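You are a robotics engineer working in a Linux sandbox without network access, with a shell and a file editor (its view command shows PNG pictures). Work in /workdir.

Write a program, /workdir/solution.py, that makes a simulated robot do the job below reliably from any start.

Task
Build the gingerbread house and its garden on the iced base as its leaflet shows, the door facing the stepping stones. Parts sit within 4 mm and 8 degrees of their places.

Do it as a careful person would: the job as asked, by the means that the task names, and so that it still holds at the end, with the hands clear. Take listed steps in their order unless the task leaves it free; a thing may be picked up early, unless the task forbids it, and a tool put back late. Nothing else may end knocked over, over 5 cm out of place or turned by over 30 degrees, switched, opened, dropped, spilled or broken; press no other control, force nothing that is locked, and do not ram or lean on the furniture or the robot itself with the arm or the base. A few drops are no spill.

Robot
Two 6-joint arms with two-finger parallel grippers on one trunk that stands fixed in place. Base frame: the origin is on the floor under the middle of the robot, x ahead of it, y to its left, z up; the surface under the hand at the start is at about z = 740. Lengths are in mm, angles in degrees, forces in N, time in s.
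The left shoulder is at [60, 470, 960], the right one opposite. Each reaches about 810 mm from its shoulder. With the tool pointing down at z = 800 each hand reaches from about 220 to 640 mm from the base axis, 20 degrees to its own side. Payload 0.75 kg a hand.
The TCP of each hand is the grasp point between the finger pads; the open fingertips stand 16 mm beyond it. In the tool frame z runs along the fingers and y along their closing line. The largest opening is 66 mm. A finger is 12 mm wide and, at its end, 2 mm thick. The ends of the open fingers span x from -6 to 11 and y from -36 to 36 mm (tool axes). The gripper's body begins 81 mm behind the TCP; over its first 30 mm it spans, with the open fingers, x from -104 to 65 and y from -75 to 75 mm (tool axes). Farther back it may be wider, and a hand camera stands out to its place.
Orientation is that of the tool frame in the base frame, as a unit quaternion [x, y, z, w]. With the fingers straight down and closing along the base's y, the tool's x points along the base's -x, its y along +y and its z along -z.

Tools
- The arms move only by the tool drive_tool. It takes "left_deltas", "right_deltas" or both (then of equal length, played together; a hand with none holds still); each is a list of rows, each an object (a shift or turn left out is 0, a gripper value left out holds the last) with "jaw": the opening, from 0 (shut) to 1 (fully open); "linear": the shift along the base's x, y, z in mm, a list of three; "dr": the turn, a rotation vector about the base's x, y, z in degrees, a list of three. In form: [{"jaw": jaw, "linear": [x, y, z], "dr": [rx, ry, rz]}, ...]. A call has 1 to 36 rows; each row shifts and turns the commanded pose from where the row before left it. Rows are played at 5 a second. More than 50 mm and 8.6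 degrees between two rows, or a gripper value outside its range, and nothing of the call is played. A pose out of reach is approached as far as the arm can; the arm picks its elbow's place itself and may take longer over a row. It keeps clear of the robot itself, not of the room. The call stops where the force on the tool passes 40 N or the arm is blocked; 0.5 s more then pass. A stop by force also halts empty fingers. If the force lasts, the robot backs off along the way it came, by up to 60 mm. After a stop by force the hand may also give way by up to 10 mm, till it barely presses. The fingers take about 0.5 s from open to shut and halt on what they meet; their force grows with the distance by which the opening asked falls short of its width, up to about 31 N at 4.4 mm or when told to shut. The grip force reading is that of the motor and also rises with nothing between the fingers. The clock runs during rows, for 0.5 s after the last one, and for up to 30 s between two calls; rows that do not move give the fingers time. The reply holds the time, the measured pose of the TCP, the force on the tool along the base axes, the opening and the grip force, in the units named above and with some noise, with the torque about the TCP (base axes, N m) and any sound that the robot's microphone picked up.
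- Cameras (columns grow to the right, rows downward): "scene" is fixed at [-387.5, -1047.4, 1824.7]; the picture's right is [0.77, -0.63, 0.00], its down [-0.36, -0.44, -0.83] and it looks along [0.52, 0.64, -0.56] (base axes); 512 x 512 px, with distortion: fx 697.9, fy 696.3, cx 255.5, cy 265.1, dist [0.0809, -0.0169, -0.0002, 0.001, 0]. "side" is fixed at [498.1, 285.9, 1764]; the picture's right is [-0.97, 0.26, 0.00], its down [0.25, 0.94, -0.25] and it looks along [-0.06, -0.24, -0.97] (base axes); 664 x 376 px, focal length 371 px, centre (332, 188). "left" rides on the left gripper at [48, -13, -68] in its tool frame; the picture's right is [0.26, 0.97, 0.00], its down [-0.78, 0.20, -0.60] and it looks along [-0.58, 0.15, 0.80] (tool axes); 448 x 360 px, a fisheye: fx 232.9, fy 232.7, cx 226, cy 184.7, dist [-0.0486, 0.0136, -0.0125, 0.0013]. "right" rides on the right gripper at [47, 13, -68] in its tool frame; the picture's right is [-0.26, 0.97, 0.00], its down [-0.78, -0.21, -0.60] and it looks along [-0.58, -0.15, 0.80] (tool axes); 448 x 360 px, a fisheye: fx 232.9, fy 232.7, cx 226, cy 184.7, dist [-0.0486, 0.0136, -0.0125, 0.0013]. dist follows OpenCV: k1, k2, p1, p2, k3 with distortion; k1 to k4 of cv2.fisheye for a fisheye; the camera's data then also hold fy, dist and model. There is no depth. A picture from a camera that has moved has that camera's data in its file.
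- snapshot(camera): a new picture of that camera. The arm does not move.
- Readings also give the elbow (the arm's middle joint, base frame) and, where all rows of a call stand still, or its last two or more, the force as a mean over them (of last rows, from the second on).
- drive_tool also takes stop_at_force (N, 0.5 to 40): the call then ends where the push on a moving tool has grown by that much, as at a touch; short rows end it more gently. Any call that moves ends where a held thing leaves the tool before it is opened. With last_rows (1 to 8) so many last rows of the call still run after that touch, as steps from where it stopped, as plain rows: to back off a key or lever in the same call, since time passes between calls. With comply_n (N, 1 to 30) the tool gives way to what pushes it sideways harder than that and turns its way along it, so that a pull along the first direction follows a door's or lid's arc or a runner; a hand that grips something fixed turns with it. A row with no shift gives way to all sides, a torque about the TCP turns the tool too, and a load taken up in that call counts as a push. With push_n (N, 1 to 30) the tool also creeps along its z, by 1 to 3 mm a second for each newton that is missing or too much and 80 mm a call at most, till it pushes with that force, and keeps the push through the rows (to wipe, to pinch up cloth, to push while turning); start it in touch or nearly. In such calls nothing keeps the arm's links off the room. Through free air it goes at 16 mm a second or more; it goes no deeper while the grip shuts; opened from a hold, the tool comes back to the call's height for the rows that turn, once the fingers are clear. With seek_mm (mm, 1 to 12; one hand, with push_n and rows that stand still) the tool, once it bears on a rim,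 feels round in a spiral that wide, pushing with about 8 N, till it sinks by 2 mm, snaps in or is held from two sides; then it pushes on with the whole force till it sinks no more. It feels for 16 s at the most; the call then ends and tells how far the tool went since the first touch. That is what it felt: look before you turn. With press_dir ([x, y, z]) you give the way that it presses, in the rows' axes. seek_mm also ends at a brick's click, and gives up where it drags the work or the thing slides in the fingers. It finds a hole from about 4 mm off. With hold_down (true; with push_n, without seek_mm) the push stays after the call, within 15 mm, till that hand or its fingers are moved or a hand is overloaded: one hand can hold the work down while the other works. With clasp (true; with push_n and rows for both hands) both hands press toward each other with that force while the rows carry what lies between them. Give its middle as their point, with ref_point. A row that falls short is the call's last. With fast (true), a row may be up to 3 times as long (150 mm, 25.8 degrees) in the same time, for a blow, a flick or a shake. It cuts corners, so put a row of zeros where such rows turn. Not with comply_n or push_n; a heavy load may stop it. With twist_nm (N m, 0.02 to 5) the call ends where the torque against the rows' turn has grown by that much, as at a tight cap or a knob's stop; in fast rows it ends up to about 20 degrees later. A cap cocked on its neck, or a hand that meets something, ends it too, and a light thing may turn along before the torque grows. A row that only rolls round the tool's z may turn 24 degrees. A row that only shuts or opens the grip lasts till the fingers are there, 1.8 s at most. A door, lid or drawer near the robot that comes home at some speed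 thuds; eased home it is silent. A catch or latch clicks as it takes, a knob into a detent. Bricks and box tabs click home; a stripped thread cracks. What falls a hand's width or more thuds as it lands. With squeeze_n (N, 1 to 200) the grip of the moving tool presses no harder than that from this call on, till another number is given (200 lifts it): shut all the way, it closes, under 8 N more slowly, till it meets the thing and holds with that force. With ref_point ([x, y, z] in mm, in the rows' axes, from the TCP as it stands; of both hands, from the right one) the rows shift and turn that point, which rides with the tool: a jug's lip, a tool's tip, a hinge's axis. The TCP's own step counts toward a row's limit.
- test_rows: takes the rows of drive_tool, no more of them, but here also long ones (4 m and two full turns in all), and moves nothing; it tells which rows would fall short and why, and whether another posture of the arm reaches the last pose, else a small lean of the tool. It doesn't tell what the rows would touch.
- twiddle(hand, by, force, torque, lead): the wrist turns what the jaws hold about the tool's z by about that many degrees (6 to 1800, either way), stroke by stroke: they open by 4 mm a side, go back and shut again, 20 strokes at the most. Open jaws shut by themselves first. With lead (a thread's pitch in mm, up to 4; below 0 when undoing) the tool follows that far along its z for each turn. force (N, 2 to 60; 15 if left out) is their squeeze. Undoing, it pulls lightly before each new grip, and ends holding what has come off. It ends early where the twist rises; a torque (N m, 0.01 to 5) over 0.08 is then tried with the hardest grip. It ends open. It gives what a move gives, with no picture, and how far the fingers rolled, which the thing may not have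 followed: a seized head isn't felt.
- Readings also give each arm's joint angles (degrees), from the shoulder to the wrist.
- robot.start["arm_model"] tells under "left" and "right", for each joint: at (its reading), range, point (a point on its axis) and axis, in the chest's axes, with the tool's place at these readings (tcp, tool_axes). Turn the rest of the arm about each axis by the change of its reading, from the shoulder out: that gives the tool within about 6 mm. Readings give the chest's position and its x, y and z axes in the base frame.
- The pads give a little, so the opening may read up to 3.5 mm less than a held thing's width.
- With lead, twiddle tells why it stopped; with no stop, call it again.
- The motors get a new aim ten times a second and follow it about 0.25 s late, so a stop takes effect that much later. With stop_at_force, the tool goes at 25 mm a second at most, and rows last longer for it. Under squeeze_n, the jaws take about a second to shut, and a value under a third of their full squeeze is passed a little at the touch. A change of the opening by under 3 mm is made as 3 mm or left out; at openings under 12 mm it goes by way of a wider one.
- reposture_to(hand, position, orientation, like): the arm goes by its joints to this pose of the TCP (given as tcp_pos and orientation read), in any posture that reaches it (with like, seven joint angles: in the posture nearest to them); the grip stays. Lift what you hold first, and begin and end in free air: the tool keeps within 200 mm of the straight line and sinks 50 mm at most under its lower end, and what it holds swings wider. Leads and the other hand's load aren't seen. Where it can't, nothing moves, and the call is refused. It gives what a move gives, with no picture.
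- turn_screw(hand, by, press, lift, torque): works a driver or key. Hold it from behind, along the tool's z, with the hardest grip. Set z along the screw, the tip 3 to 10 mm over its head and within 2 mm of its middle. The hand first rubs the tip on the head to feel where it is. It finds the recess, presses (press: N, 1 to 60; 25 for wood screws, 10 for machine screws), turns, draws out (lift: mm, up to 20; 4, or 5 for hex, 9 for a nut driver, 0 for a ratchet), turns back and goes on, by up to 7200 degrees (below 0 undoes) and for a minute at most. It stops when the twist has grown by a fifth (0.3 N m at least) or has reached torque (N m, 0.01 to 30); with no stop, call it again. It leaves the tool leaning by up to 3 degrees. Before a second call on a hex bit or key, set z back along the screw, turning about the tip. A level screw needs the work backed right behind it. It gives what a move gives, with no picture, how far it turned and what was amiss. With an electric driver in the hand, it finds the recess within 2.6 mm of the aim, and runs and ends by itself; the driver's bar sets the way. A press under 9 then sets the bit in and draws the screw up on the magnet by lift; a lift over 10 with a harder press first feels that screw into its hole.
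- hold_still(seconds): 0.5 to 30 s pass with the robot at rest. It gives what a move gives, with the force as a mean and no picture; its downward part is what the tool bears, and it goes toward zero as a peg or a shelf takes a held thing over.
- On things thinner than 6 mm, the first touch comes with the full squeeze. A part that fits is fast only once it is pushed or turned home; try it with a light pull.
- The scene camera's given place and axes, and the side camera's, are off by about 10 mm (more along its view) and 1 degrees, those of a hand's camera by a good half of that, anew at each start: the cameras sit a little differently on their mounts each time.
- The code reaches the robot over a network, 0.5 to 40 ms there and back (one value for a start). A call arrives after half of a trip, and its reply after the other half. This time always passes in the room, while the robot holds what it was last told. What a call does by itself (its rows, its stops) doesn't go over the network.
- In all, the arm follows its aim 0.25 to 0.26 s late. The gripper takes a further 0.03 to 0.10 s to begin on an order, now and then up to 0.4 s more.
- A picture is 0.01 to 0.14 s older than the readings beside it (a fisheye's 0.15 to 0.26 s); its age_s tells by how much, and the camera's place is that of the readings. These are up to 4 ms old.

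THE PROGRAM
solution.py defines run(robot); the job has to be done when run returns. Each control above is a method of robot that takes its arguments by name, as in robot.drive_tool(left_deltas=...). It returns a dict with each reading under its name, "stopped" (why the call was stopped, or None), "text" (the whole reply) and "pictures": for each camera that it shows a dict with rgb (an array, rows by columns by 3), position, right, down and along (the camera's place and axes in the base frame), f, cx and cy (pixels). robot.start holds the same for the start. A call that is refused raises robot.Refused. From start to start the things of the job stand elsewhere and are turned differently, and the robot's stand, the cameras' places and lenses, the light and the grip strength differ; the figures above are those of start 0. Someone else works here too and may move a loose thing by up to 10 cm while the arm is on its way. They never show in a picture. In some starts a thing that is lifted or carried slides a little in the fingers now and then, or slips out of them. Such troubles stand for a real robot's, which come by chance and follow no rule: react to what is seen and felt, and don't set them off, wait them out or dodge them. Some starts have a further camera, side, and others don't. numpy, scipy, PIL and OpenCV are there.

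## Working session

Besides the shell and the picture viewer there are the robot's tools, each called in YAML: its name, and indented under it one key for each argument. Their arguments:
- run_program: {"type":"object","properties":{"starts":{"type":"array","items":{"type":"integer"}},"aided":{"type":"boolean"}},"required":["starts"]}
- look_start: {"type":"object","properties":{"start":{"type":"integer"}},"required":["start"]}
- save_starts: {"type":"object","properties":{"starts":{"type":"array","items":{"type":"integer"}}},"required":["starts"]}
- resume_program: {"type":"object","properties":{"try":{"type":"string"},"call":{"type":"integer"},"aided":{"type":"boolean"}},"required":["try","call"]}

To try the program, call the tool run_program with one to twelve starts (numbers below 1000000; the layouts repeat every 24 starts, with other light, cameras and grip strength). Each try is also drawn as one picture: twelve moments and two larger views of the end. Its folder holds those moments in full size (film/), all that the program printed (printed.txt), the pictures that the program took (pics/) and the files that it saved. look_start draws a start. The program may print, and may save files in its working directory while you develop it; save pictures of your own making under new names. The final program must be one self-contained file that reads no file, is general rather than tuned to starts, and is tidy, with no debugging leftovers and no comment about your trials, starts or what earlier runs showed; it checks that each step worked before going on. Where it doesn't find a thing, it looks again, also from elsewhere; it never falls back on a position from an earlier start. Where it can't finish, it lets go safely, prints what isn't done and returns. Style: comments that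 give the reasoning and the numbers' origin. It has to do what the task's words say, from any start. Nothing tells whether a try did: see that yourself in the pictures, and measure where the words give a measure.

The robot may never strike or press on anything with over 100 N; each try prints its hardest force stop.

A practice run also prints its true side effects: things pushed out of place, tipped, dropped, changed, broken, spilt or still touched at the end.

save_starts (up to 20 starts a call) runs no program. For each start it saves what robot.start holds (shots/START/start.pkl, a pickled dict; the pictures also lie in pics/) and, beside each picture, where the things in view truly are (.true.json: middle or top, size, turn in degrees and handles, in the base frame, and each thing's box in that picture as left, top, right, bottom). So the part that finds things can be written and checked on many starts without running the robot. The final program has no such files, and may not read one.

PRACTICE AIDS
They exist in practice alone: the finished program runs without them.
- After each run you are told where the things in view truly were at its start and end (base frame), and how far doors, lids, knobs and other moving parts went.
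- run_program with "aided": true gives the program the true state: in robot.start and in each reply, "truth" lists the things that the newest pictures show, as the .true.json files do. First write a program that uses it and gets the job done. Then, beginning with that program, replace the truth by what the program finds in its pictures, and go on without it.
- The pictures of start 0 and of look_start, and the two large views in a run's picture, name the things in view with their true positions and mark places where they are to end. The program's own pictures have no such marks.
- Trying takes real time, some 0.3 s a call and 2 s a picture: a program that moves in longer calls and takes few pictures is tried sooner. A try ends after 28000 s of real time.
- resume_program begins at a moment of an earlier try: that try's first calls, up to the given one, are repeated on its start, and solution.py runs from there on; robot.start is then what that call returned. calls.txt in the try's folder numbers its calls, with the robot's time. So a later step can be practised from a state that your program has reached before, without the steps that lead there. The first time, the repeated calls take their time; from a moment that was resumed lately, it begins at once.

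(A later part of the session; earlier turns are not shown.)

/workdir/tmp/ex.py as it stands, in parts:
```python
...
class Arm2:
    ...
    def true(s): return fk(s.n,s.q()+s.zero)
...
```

```bash
cd /workdir; ls tmp runs; wc -l tmp/*.py
```

```text
runs:
003_start0
004_start0
005_start0
005_start10
005_start9
006_start0
007_start0

tmp:
CAL.pkl
D.pkl
RC.pkl
V.pkl
V2.pkl
a.png
all0.png
all1.png
b.png
ba.py
ba2.py
ba3.py
cal0.py
cam.py
e1.py
e2.py
e3.py
e4.py
e5.py
est.py
ex.py
fr.py
kfit.py
kfit2.py
kin.py
lst.py
plot.py
s0_left.png
s0_right.png
s0_scene.png
s0_side.png
show.py
   66 tmp/ba.py
   24 tmp/ba2.py
   11 tmp/ba3.py
   22 tmp/cal0.py
   33 tmp/cam.py
   22 tmp/e1.py
   25 tmp/e2.py
   19 tmp/e3.py
   39 tmp/e4.py
   31 tmp/e5.py
   10 tmp/est.py
   41 tmp/ex.py
   18 tmp/fr.py
   29 tmp/kfit.py
   30 tmp/kfit2.py
   50 tmp/kin.py
   10 tmp/lst.py
   14 tmp/plot.py
   23 tmp/show.py
  517 total
```

```bash
cd /workdir; cat tmp/kin.py tmp/est.py tmp/ex.py tmp/e5.py
```

```text
import numpy as np, time
from scipy.spatial.transform import Rotation as Rot
SIDE={'left':-1.0,'right':1.0}
UP=np.array([59.55,0,300]); FORE=300.; HAND=199.74
LIM=np.array([[-175,175],[-104,70],[2,178],[-175,175],[-105,126],[-175,175.]])
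def rz(a): a=np.radians(a); c,s=np.cos(a),np.sin(a); return np.array([[c,-s,0],[s,c,0],[0,0,1.]])
def ry(a): a=np.radians(a); c,s=np.cos(a),np.sin(a); return np.array([[c,0,s],[0,1,0],[-s,0,c]])
def rx(a): a=np.radians(a); c,s=np.cos(a),np.sin(a); return np.array([[1,0,0],[0,c,-s],[0,s,c]])
DOWN=ry(180)
def sh(n): return np.array([60,-470*SIDE[n],960.])
def fk(n,q):
    s=SIDE[n]; A=rz(s*q[0]); e=sh(n)+A@ry(q[1])@UP; B=A@ry(q[1]+q[2]); w=e+B[:,2]*FORE
    R=B@rz(s*q[3])@ry(q[4])@rz(s*q[5]); return w+R[:,2]*HAND,R
def ik(n,p,R):
    s=SIDE[n]; w=np.array(p)-R[:,2]*HAND-sh(n); h=np.degrees(np.arctan2(w[1],w[0])); r=np.hypot(w[0],w[1]); d=np.linalg.norm(w); U=np.linalg.norm(UP)
    if d>U+FORE-.5: return None
    a=np.degrees(np.arctan2(r,w[2])-np.arccos((U*U+d*d-FORE**2)/(2*U*d))); bend=180-np.degrees(np.arccos((U*U+FORE**2-d*d)/(2*U*FORE)))
    off=np.degrees(np.arctan2(59.55,300)); q2=a-off; q3=bend+off
    M=(rz(h)@ry(q2+q3)).T@R
    q5=np.degrees(np.arccos(np.clip(M[2,2],-1,1))); q4=np.degrees(np.arctan2(M[1,2],M[0,2])); q6=np.degrees(np.arctan2(M[2,1],-M[2,0]))
    return np.array([s*h,q2,q3,s*q4,q5,s*q6])
def ok(q,m=2): return q is not None and np.all(q>LIM[:,0]+m) and np.all(q<LIM[:,1]-m)
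CAMP={'left':np.array([48,-13,-68.]),'right':np.array([47,13,-68.])}
CAMA={'left':np.array([-0.58,0.15,0.80]),'right':np.array([-0.58,-0.15,0.80])}
def tool(head,tilt,roll=0):
    return rz(head)@ry(180-tilt)@rz(roll)
class Arm:
    def __init__(s,robot,name):
        s.r=robot; s.n=name; s.last=robot.start
        s.p=np.array(s.last[name+'_tcp_pos'],float); s.R=Rot.from_quat(s.last[name+'_orientation']).as_matrix()
    def read(s):
        return np.array(s.last[s.n+'_tcp_pos']),Rot.from_quat(s.last[s.n+'_orientation']).as_matrix()
    def go(s,p,R,jaw=None,step=40,rest=2,**kw):
        p=np.array(p,float)
        d=p-s.p; w=Rot.from_matrix(R@s.R.T).as_rotvec(degrees=True)
        n=int(max(1,np.ceil(np.linalg.norm(d)/step),np.ceil(np.linalg.norm(w)/8)))
        row={'linear':list(d/n),'dr':list(w/n)}
        if jaw is not None: row['jaw']=jaw
        rows=[row]*n+[{'linear':[0,0,0]}]*rest
        s.last=s.r.drive_tool(**{s.n+'_deltas':rows},**kw)
        s.p=p; s.R=R
        pm,Rm=s.read()
        e=Rot.from_matrix(Rm@R.T).as_rotvec(degrees=True)
        if 0: print(s.n,np.round(p,1),'err',np.round(pm-p,1),np.round(e,1),'F',s.last[s.n+'_contact_force'],'gap',s.last[s.n+'_finger_gap'],s.last['stopped'],s.last['t'])
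        return s.last
    def snap(s):
        r=s.r.snapshot(camera=s.n); LOG.append({'hand':s.n,'pic':r['pictures'][s.n],'read':{k:v for k,v in s.last.items() if k not in('pictures','text')},'cmd':(s.p,s.R),'truth':r.get('truth')})
        import pickle; pickle.dump(LOG,open('log.pkl','wb'))
        return r['pictures'][s.n]
LOG=[]
from kin import *
def frames(n,q):
    s=SIDE[n]; A=rz(s*q[0]); e=sh(n)+A@ry(q[1])@UP; B=A@ry(q[1]+q[2]); w=e+B[:,2]*FORE; C=B@rz(s*q[3]); R=C@ry(q[4])@rz(s*q[5])
    return np.array([sh(n),sh(n),e,w,w,w]),np.array([np.array([0,0,s]),A[:,1],A[:,1],s*B[:,2],C[:,1],s*R[:,2]]),R,w+R[:,2]*HAND
def estq(n,r):
    q=np.delete(r[n+'_joint angles'],2); o,a,R,p=frames(n,q); k=np.pi/180
    Jp=np.cross(a,p-o).T*k
    dz=np.array([0,0,r['chest position'][2]-960])
    A=np.vstack([np.eye(6)/.03,Jp/.03,a.T/.035]); b=np.r_[np.zeros(6),(r[n+'_tcp_pos']-p-dz)/.03,Rot.from_matrix(Rot.from_quat(r[n+'_orientation']).as_matrix()@R.T).as_rotvec(degrees=True)/.035]
    x=np.linalg.lstsq(A,b,rcond=None)[0]; return q+x,A@x-b
import pickle
ZERO={'left':np.array([-1.43,-.17,-.09,3.21,1.05,3.23]),'right':np.array([.1,.33,-.33,-1.7,1.86,-.3])}
BAND=np.array([.15,.75,.3,.2,.2,.2])
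LOG=[]; NOTE=open('note.txt','w')
def say(*a): print(*a,file=NOTE,flush=True)
np.set_printoptions(precision=2,suppress=True,linewidth=170)
class Arm2:
    last=None
    def __init__(s,robot,n):
        s.r=robot; s.n=n; Arm2.last=Arm2.last or robot.start; s.zero=ZERO[n]; s.bias=np.zeros(6)
        s.cmd=s.q()
    def q(s): return estq(s.n,Arm2.last)[0]
    def true(s): return fk(s.n,s.q()+s.zero)
    def sync(s,p,R):
        q=ik(s.n,p,R)-s.zero; p,R=fk(s.n,q)
        Arm2.last=s.r.reposture_to(hand=s.n,position=list(p),orientation=list(Rot.from_matrix(R).as_quat()),like=list(np.insert(q,2,0))); s.cmd=q
    def play(s,qs,jaw=None,**kw):
        rows=[]; p,R=fk(s.n,s.cmd)
        for q in qs:
            p1,R1=fk(s.n,q); d=p1-p; w=Rot.from_matrix(R1@R.T).as_rotvec(degrees=True); n=int(max(1,np.ceil(np.linalg.norm(d)/45),np.ceil(np.linalg.norm(w)/8.4)))
            rows+=[{'linear':list(d/n),'dr':list(w/n),**({} if jaw is None else {'jaw':jaw})}]*n; p,R=p1,R1
        for i in range(0,len(rows),36):
            Arm2.last=s.r.drive_tool(**{s.n+'_deltas':rows[i:i+36]},**kw)
            if Arm2.last['stopped']: say('STOP',Arm2.last['stopped'])
        s.cmd=qs[-1]
    def line(s,p,R=None,step=25,jaw=None,fix=0):
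        p0,R0=s.true(); R=R0 if R is None else R; p=np.array(p,float); w=Rot.from_matrix(R@R0.T).as_rotvec()
        n=int(max(1,np.ceil(np.linalg.norm(p-p0)/step),np.ceil(np.linalg.norm(w)/.13))); qs=[]; q=s.q()
        for f in np.arange(1,n+1)/n:
            q1=ik(s.n,p0+(p-p0)*f,Rot.from_rotvec(w*f).as_matrix()@R0)-s.zero; qs.append(q1+BAND*np.tanh((q1-q)/.1)); q=q1
        s.play(qs+qs[-1:],jaw)
        for i in range(fix):
            e=q-s.q(); s.play([q+BAND*np.tanh(e/.15)*.8+e*.3])
    def joint(s,p,R,jaw=None):
        q=ik(s.n,p,R)-s.zero; n=int(np.ceil(abs(q-s.cmd).max()/5))+1
        s.play([s.cmd+(q-s.cmd)*f for f in np.arange(1,n+1)/n],jaw); s.line(p,R)
    def jaw(s,mm,**kw): s.play([s.cmd]*5,mm/66,**kw); say('jaw',Arm2.last[s.n+'_finger_gap'],Arm2.last[s.n+'_grip_force'])
    def snap(s,tag):
        s.play([s.cmd]); r=s.r.snapshot(camera=s.n)
        LOG.append({'tag':tag,'hand':s.n,'pic':r['pictures'][s.n],'read':{k:v for k,v in Arm2.last.items() if k not in('pictures','text')},'truth':r.get('truth')})
    def save(s): pickle.dump(LOG,open('log.pkl','wb'))
def run(robot):
    L,R=Arm2(robot,'left'),Arm2(robot,'right')
    try: main(robot,L,R)
    finally: L.save()
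def views(A,T,tag,n,dist,rng,zmin=790):
    k=0; name=A.n
    for it in range(5000):
        d=np.array(T)-sh(name); h=np.degrees(np.arctan2(d[1],d[0]))
        R=tool(h+rng.uniform(-60,60),rng.uniform(-15,35),rng.uniform(-120,120))
        a=R@(CAMA[name]+[0.2,0,0.15]); a/=np.linalg.norm(a); p=T-a*rng.uniform(*dist)-R@CAMP[name]
        q=ik(name,p,R)
        if not ok(q,6) or abs(q[5]-A.cmd[5])<25: continue
        good=True
        for f in np.linspace(0.1,1,12):
            pi,Ri=fk(name,A.cmd+A.zero+(q-A.cmd-A.zero)*f)
            pts=np.array([[0,36,16],[0,-36,16],[-104,75,-81],[-104,-75,-81],[65,75,-81],[65,-75,-81],[70,0,-55]])@Ri.T+pi
            if pts[:,2].min()<zmin or pts[:,0].max()>690: good=False
        if not good: continue
        A.joint(p,R); A.snap(tag); k+=1
        if k==n: break
    A.line(A.true()[0]+[-20,0,60])
def main(robot,L,R):
    rng=np.random.default_rng(0)
    R.sync([330,-250,950],tool(40,0)); L.sync([350,300,950],tool(-40,0))
    views(R,[557,-132,760],'roof',6,(115,150),rng)
    views(R,[552,-277,750],'lolli',4,(105,125),rng,778)
    views(R,[495,-345,755],'stem',6,(100,120),rng,785)
    views(R,[395,-240,765],'cap',5,(125,150),rng,825)
    views(R,[420,-170,760],'block',5,(140,200),rng,825)
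    views(L,[380,310,760],'rack',5,(160,260),rng,850)
    views(L,[520,320,760],'rack',5,(170,260),rng,850)
```

```bash
cd /workdir; cat tmp/cam.py tmp/ba.py tmp/cal0.py tmp/show.py
```

```text
import numpy as np, cv2, json, pickle
from scipy.spatial.transform import Rotation as Rot
class Cam:
    def __init__(s,p):
        s.pos=np.array(p['position'],float)
        R=np.array([p['right'],p['down'],p['along']],float).T
        u,_,vt=np.linalg.svd(R); s.R=u@vt
        s.fx=p['f']; s.fy=p.get('fy',p['f']); s.cx=p['cx']; s.cy=p['cy']
        s.model=p.get('model'); s.dist=np.array(p.get('dist',[0]*5),float)
        s.K=np.array([[s.fx,0,s.cx],[0,s.fy,s.cy],[0,0,1.]])
    def proj(s,P):
        P=np.atleast_2d(np.array(P,float)); q=(P-s.pos)@s.R
        if s.model=='fisheye':
            r=np.hypot(q[:,0],q[:,1]); th=np.arctan2(r,q[:,2]); k=s.dist
            d=th*(1+k[0]*th**2+k[1]*th**4+k[2]*th**6+k[3]*th**8)/np.maximum(r,1e-9)
            return np.c_[q[:,0]*d*s.fx+s.cx,q[:,1]*d*s.fy+s.cy]
        return cv2.projectPoints(q,np.zeros(3),np.zeros(3),s.K,s.dist)[0].reshape(-1,2)
    def ray(s,uv):
        uv=np.atleast_2d(np.array(uv,float))
        if s.model=='fisheye':
            x=(uv[:,0]-s.cx)/s.fx; y=(uv[:,1]-s.cy)/s.fy; d=np.hypot(x,y); th=d.copy(); k=s.dist
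            for _ in range(10): th=d/(1+k[0]*th**2+k[1]*th**4+k[2]*th**6+k[3]*th**8)
            q=np.c_[x/np.maximum(d,1e-9)*np.sin(th),y/np.maximum(d,1e-9)*np.sin(th),np.cos(th)]
        else:
            n=cv2.undistortPoints(uv.reshape(-1,1,2),s.K,s.dist).reshape(-1,2); q=np.c_[n,np.ones(len(n))]; q/=np.linalg.norm(q,axis=1)[:,None]
        return q@s.R.T
    def onz(s,uv,z):
        d=s.ray(uv); return s.pos+d*((z-s.pos[2])/d[:,2])[:,None]
def tri(obs):
    A=np.zeros((3,3));b=np.zeros(3)
    for c,uv in obs:
        d=c.ray(uv)[0]; M=np.eye(3)-np.outer(d,d); A+=M; b+=M@c.pos
    return np.linalg.solve(A,b)
from cam import *
from kin import rz,ry,rx
from scipy.ndimage import map_coordinates, gaussian_filter
from scipy.optimize import least_squares
import copy
RECT=np.array([[-78.7,28,8.5,110.5],[7,28,8.5,110.5],[91,56.3,32,7.5],[91,-20.3,32,7.5],[-97.3,-83,51.5,7.5],[29.7,-83,51.5,7.5],[92.7,-83,51.5,7.5],[0,0,260,192]])
CIRC=np.array([[-87,-52,2.7],[1,-53,2.7],[43,-49,4.5],[-36,-31,6],[-40.5,-47,6],[-33.5,-63.5,6],[-37,-82,6.]])
def samples(RECT,CIRC,R0=RECT):
    P=[];N=[];I=[]
    for i,((x,y,w,h),r0) in enumerate(zip(RECT,R0)):
        sg=-1 if i==7 else 1
        for n,t,a,b,b0 in (((1,0),(0,1),w,h,r0[3]),((-1,0),(0,1),w,h,r0[3]),((0,1),(1,0),h,w,r0[2]),((0,-1),(1,0),h,w,r0[2])):
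            k=max(2,int(b0/(10 if i==7 else 4)))
            for u in np.linspace(-1,1,k)*(b/2-2.5):
                P.append(np.array([x,y])+np.array(n)*a/2+np.array(t)*u); N.append(np.array(n)*sg); I.append(i)
    for i,(x,y,r) in enumerate(CIRC):
        for a in np.arange(12)*np.pi/6:
            n=np.array([np.cos(a),np.sin(a)]); P.append(np.array([x,y])+n*r); N.append(n); I.append(8+i)
    z=np.zeros((len(P),1)); return np.c_[P,z],np.c_[N,z],np.array(I)
def moved(c,x):
    c=copy.copy(c); c.pos=c.pos+x[:3]; c.R=Rot.from_rotvec(x[3:6]).as_matrix()@c.R; return c
def edges(c,g,mask,P,N,w):
    uv=c.proj(P); T=np.cross([0,0,1],N); t=c.proj(P+T*.5)-uv; t/=np.linalg.norm(t,axis=1)[:,None]; n=np.c_[t[:,1],-t[:,0]]
    n*=np.sign(((c.proj(P+N*.5)-uv)*n).sum(1))[:,None]
    s=np.arange(-w-1,w+1.01,.25); q=uv[:,None]+s[None,:,None]*n[:,None]
    pr=sum(map_coordinates(g,[q[...,1]+k*t[:,None,1],q[...,0]+k*t[:,None,0]],order=1,mode='nearest') for k in(-1,0,1))/3
    m=map_coordinates(mask,[q[...,1],q[...,0]],order=0,cval=0).min(1)>0
    d=pr[:,6:]-pr[:,:-6]; sd=s[3:-3]; j=np.clip(d.argmax(1),3,len(sd)-4); r=np.arange(len(P))
    a,b,e=d[r,j-3],d[r,j],d[r,j+3]; off=sd[j]+.75*np.clip(.5*(a-e)/np.minimum(a-2*b+e,-1e-6),-1,1)
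    return uv+off[:,None]*n,n,m&(b>25)&(b>=a)&(b>=e)
def fit(c,g,mask,P,N,ws=(12,8,5,3,2)):
    for w in ws:
        e,n,v=edges(c,g,mask,P,N,w)
        if v.sum()<30: return c,99,0
        f=lambda x:((moved(c,x).proj(P[v])-e[v])*n[v]).sum(1)
        r=least_squares(f,np.zeros(6),loss='cauchy',f_scale=w/6,x_scale=[1,1,1,.005,.005,.005]); c=moved(c,r.x)
    return c,np.median(abs(r.fun)),(abs(r.fun)<.6).sum()
def coarse(c,g,mask,P,N):
    a,b=np.meshgrid(np.arange(-180,180,1.),np.arange(-150,150,1.)); m=c.proj(np.stack([a,b,a*0],-1).reshape(-1,3)).reshape(*a.shape,2).astype(np.float32)
    im=cv2.remap(g,m[...,0],m[...,1],1); v=cv2.remap(mask,m[...,0],m[...,1],0)
    im=(np.clip(im/np.percentile(im[v>0],90),0,1)-.55)*v
    best=[]
    for sc in (.92,.96,1,1.04,1.08):
      for yaw in np.arange(-6,7,2):
        T=np.zeros((220,290),np.float32); A=rz(yaw)[:2,:2]*sc
        def poly(x,y,w,h,val): cv2.fillPoly(T,[np.int32((np.array([[x-w/2,y-h/2],[x+w/2,y-h/2],[x+w/2,y+h/2],[x-w/2,y+h/2]])@A.T+[145,110])*8)],val,shift=3)
        T[:]=-.3; poly(*RECT[7],.3)
        for r in RECT[:7]: poly(*r,-3)
        for x,y,r in CIRC: cv2.circle(T,tuple(np.int32(A@[x,y]+[145,110])),int(r),-3,-1)
        res=cv2.matchTemplate(im.astype(np.float32),T,cv2.TM_CCORR); _,mx,_,l=cv2.minMaxLoc(res); best.append((mx/sc,sc,yaw,l[0]+145-180,l[1]+110-150))
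    _,sc,yaw,x,y=max(best); c=copy.copy(c); Rz=rz(-yaw); c.pos=Rz@(c.pos-[x,y,0])/sc; c.R=Rz@c.R; return c
if __name__=='__main__':
    P,N,I=samples(RECT,CIRC); V=[]
    for s in (0,9,10):
        log=pickle.load(open(f'../runs/005_start{s}/log.pkl','rb'))
        B=[t for t in json.load(open(f'../shots/{s}/pics/000_side.true.json'))['things'] if t['name']=='iced base'][0]; Rb=rz(B['yaw']); pb=np.array(B['centre'])+[0,0,9]
        for hand in ('left','right'):
            L=[l for l in log if l['hand']==hand]
            mx=np.percentile([cv2.GaussianBlur(l['pic']['rgb'],(0,0),1).max(2) for l in L],85,axis=0)
            mask=cv2.erode((mx>110).astype(np.uint8),np.ones((7,7),np.uint8)).astype(np.float32)
            for l in L:
                c=Cam(l['pic']); c.pos=Rb.T@(c.pos-pb); c.R=Rb.T@c.R; g=l['pic']['rgb'].min(2).astype(np.float32)
                c1,res,cnt=fit(coarse(c,g,mask,P,N),g,mask,P,N)
                V.append(dict(s=s,hand=hand,c0=c,c=c1,g=g,mask=mask,res=res,cnt=cnt,read=l['read'],cmd=l['cmd'],Rb=Rb,pb=pb))
            print(s,hand,[(round(float(v['res']),2),int(v['cnt'])) for v in V[-24:]])
    pickle.dump(V,open('V.pkl','wb'))
from cam import *; from est import *
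from scipy.optimize import least_squares
np.set_printoptions(precision=2,suppress=True,linewidth=170)
D=pickle.load(open('D.pkl','rb')); CAL={}
for s in (0,9,10):
    L=[d for d in D if d['s']==s]; M={}
    for d in L:
        h=d['hand']; d['q']=estq(h,d['read'])[0]; p,R=fk(h,d['q']); M.setdefault(h,[]).append((R.T@(d['p0']-p),R.T@d['R0']))
    M={h:(np.mean([m[0] for m in v],0),Rot.from_matrix([m[1] for m in v]).mean().as_matrix()) for h,v in M.items()}
    def res(X):
        out=[]
        for d in L:
            h=d['hand']; x=X[:12] if h=='left' else X[12:24]; mp,mR=M[h]
            p,R=fk(h,d['q']+x[:6]); cp=p+R@(mp+x[6:9]); cR=R@Rot.from_rotvec(x[9:12],degrees=True).as_matrix()@mR
            Z=rz(X[26]); tp=Z@(d['p']-d['pb'])+d['pb']+[X[24],X[25],X[27]]; tR=Z@d['R']
            e=Rot.from_matrix(tR@cR.T).as_rotvec(); out.append(np.r_[tp-cp+np.cross(e,R@[-48,0,100]),np.degrees(e)*2]*3)
        return np.r_[np.ravel(out),X[:24]/np.tile([10]*6+[20]*3+[1]*3,2),X[24:]/3]
    r=least_squares(res,np.zeros(28),loss='soft_l1'); r=least_squares(res,r.x,loss='cauchy'); e=r.fun[:6*len(L)].reshape(-1,6)/3
    print(s,'mad',np.median(abs(e),0)*1.48,r.x[24:])
    for h,x in (('left',r.x[:12]),('right',r.x[12:24])):
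        print(h,x,M[h][0]); CAL[s,h]=(x[:6],M[h][0]+x[6:9],Rot.from_rotvec(x[9:12],degrees=True).as_matrix()@M[h][1])
pickle.dump(CAL,open('CAL.pkl','wb'))
from cam import *; from est import *
CAL=pickle.load(open('CAL.pkl','rb'))
def truetool(h,read,s=0): return fk(h,estq(h,read)[0]+CAL[s,h][0])
def truecam(l,s=0):
    c=Cam(l['pic']); p,R=truetool(l['hand'],l['read'],s); _,mp,mR=CAL[s,l['hand']]; c.pos=p+R@mp; c.R=R@mR; return c
def rect(c,rgb,o,ex,ey,x0,x1,y0,y1,k=5,g=10):
    a,b=np.meshgrid(np.arange(x0,x1,1/k),np.arange(y1,y0,-1/k)); m=c.proj((o+a[...,None]*ex+b[...,None]*ey).reshape(-1,3)).reshape(*a.shape,2).astype(np.float32)
    im=cv2.remap(rgb,m[...,0],m[...,1],cv2.INTER_CUBIC)[...,::-1].copy()
    for x in range(x0,x1):
        if x%g==0:
            cv2.putText(im,str(x),(int((x-x0)*k)-8,12),0,.4,(0,255,255))
            for y in range(y0,y1):
                if y%g==0: cv2.drawMarker(im,(int((x-x0)*k),int((y1-y)*k)),(255,255,0),0,5)
    for y in range(y0,y1):
        if y%g==0: cv2.putText(im,str(y),(0,int((y1-y)*k)+4),0,.4,(0,255,255))
    return im
if __name__=='__main__':
    log=pickle.load(open('../runs/007_start0/log.pkl','rb')); S=[l for l in log if l['tag'].startswith('show')]; ims=[]
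    for i,l in enumerate(S[::2]):
        c=truecam(l); p,R=truetool('left',l['read']); w=35 if i<3 else 75
        ims.append(rect(c,l['pic']['rgb'],p-R[:,1]*3.2,-R[:,0],-R[:,2],-w,w,-95,15,6 if i<3 else 6))
    top=np.hstack(ims[:3]); top=np.pad(top,((0,0),(0,1800-top.shape[1]),(0,0))); top[:,1260:]=ims[3][:,360:]
    cv2.imwrite('a.png',np.vstack([top,np.hstack(ims[4:])]))
```

```bash
cd /workdir; sed -i 's/\[495,-345,755\]/[483,-325,755]/; s/\[395,-240,765\]/[385,-236,768]/' tmp/e5.py; (cat tmp/kin.py; tail -n +2 tmp/est.py; cat tmp/ex.py tmp/e5.py) > solution.py; python3 - <<'E'
import json
d=json.load(open('/workdir/shots/0/pics/000_side.true.json'))
for t in d['things']: print({k:v for k,v in t.items() if k!='box'})
print([k for k in d if k!='things'])
E
```

```text
{'name': 'iced base', 'centre': [505.0, 56.0, 749.0], 'size': [268.0, 200.0, 18.0], 'yaw': 179.0, 'tilt': 0, 'foot_top_z': [740.0, 758.0]}
{'name': 'side wall', 'centre': [463.0, 319.0, 775.0], 'size': [108.0, 7.0, 60.0], 'yaw': -86.0, 'tilt': 0, 'foot_top_z': [745.0, 805.0]}
{'name': 'footed tree half', 'centre': [378.0, 357.0, 779.0], 'size': [52.0, 6.0, 67.0], 'yaw': -86.0, 'tilt': 0, 'foot_top_z': [745.0, 812.0]}
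{'name': 'pointed tree half', 'centre': [385.0, 268.0, 782.0], 'size': [52.0, 6.0, 74.0], 'yaw': -86.0, 'tilt': 0, 'foot_top_z': [745.0, 819.0]}
{'name': 'side wall', 'centre': [504.0, 322.0, 775.0], 'size': [108.0, 7.0, 60.0], 'yaw': -86.0, 'tilt': 0, 'foot_top_z': [745.0, 805.0]}
{'name': 'footed tree half', 'centre': [426.0, 271.0, 779.0], 'size': [52.0, 6.0, 67.0], 'yaw': -86.0, 'tilt': 0, 'foot_top_z': [745.0, 812.0]}
{'name': 'pointed tree half', 'centre': [419.0, 361.0, 782.0], 'size': [52.0, 6.0, 74.0], 'yaw': -86.0, 'tilt': 0, 'foot_top_z': [745.0, 819.0]}
{'name': 'door gable', 'centre': [586.0, 329.0, 791.0], 'size': [135.0, 7.0, 90.0], 'yaw': -86.0, 'tilt': 0, 'foot_top_z': [745.0, 836.0]}
{'name': 'window gable', 'centre': [545.0, 325.0, 791.0], 'size': [135.0, 7.0, 90.0], 'yaw': -86.0, 'tilt': 0, 'foot_top_z': [745.0, 836.0]}
{'name': 'chocolate fence', 'centre': [336.0, 375.0, 764.0], 'size': [50.0, 6.0, 38.0], 'yaw': -86.0, 'tilt': 0, 'foot_top_z': [745.0, 783.0]}
{'name': 'chocolate fence', 'centre': [341.0, 309.0, 764.0], 'size': [50.0, 6.0, 38.0], 'yaw': -86.0, 'tilt': 0, 'foot_top_z': [745.0, 783.0]}
{'name': 'chocolate fence', 'centre': [346.0, 244.0, 764.0], 'size': [50.0, 6.0, 38.0], 'yaw': -86.0, 'tilt': 0, 'foot_top_z': [745.0, 783.0]}
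{'name': 'lollipop', 'centre': [394.0, -201.0, 776.0], 'size': [23.0, 23.0, 63.0], 'yaw': -178.0, 'tilt': 19, 'foot_top_z': [741.0, 811.0]}
{'name': 'roof panel', 'centre': [557.0, -132.0, 755.0], 'size': [73.0, 120.0, 31.0], 'yaw': -6.0, 'tilt': 0, 'foot_top_z': [740.0, 771.0]}
{'name': 'lollipop', 'centre': [552.0, -277.0, 747.0], 'size': [23.0, 23.0, 63.0], 'yaw': 61.0, 'tilt': 80, 'foot_top_z': [728.0, 767.0]}
{'name': 'roof panel', 'centre': [700.0, -283.0, 755.0], 'size': [73.0, 120.0, 31.0], 'yaw': -146.0, 'tilt': 0, 'foot_top_z': [740.0, 771.0]}
['time_s']
```

run_program:
  starts: [0]
  aided: true

```text
start 0: the program ran to its end; ended at 226 s after 117 calls; force stops 0; side effects: none; picture: runs/008_start0/film.png
truly, at the start (base frame, mm): iced base middle [505.0, 56.0, 749.0], turned 179.0 degrees; side wall middle [463.0, 319.0, 775.0], turned -86.0 degrees; footed tree half middle [378.0, 357.0, 779.0], turned -86.0 degrees; pointed tree half middle [385.0, 268.0, 782.0], turned -86.0 degrees; side wall middle [504.0, 322.0, 775.0], turned -86.0 degrees; footed tree half middle [426.0, 271.0, 779.0], turned -86.0 degrees; pointed tree half middle [419.0, 361.0, 782.0], turned -86.0 degrees; door gable middle [586.0, 329.0, 791.0], turned -86.0 degrees; window gable middle [545.0, 325.0, 791.0], turned -86.0 degrees; chocolate fence middle [336.0, 375.0, 764.0], turned -86.0 degrees; chocolate fence middle [341.0, 309.0, 764.0], turned -86.0 degrees; chocolate fence middle [346.0, 244.0, 764.0], turned -86.0 degrees; lollipop middle [394.0, -201.0, 776.0], turned -178.0 degrees; roof panel middle [557.0, -132.0, 755.0], turned -6.0 degrees; lollipop middle [552.0, -277.0, 747.0], turned 61.0 degrees; roof panel middle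 [700.0, -283.0, 755.0], turned -146.0 degrees
truly, at the end (base frame, mm): iced base middle [505.0, 56.0, 749.0], turned 179.0 degrees; side wall middle [463.0, 319.0, 775.0], turned -86.0 degrees; footed tree half middle [378.0, 357.0, 779.0], turned -86.0 degrees; pointed tree half middle [385.0, 268.0, 782.0], turned -86.0 degrees; side wall middle [504.0, 322.0, 775.0], turned -86.0 degrees; footed tree half middle [426.0, 271.0, 779.0], turned -86.0 degrees; pointed tree half middle [419.0, 361.0, 782.0], turned -86.0 degrees; door gable middle [586.0, 329.0, 791.0], turned -86.0 degrees; window gable middle [545.0, 325.0, 791.0], turned -86.0 degrees; chocolate fence middle [336.0, 375.0, 764.0], turned -86.0 degrees; chocolate fence middle [341.0, 309.0, 764.0], turned -86.0 degrees; chocolate fence middle [346.0, 244.0, 764.0], turned -86.0 degrees; lollipop middle [394.0, -201.0, 776.0], turned -178.0 degrees; roof panel middle [557.0, -132.0, 755.0], turned -6.0 degrees; lollipop middle [552.0, -277.0, 747.0], turned 61.0 degrees; roof panel middle [700.0, -283.0, 755.0], turned -146.0 degrees
```

View /workdir/start0/pics/000_side.png

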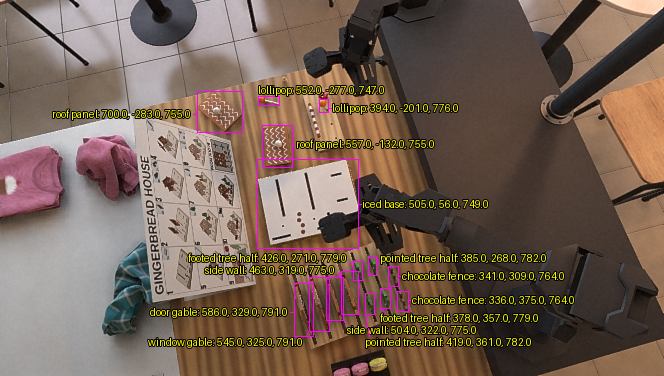

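```bash
cd /workdir/tmp; cat ../runs/008_start0/note.txt; cat > m1.py <<'E'
from show import *
log=pickle.load(open('../runs/008_start0/log.pkl','rb'))
print([(i,l['tag']) for i,l in enumerate(log)])
def sheet(ids,fn,n=3):
    ims=[]
    for i in ids:
        im=log[i]['pic']['rgb'][...,::-1].copy(); cv2.putText(im,str(i),(5,20),0,.7,(0,255,255),2); ims.append(im)
    while len(ims)%n: ims.append(ims[0]*0)
    cv2.imwrite(fn,np.vstack([np.hstack(ims[i:i+n]) for i in range(0,len(ims),n)]))
sheet(range(0,12),'a.png',4); sheet(range(12,24),'b.png',4)
E
python3 m1.py
```

```text
[(0, 'roof'), (1, 'roof'), (2, 'roof'), (3, 'roof'), (4, 'roof'), (5, 'roof'), (6, 'lolli'), (7, 'lolli'), (8, 'lolli'), (9, 'lolli'), (10, 'block'), (11, 'block'), (12, 'block'), (13, 'block'), (14, 'block'), (15, 'rack'), (16, 'rack'), (17, 'rack'), (18, 'rack'), (19, 'rack'), (20, 'rack'), (21, 'rack'), (22, 'rack'), (23, 'rack'), (24, 'rack')]
```

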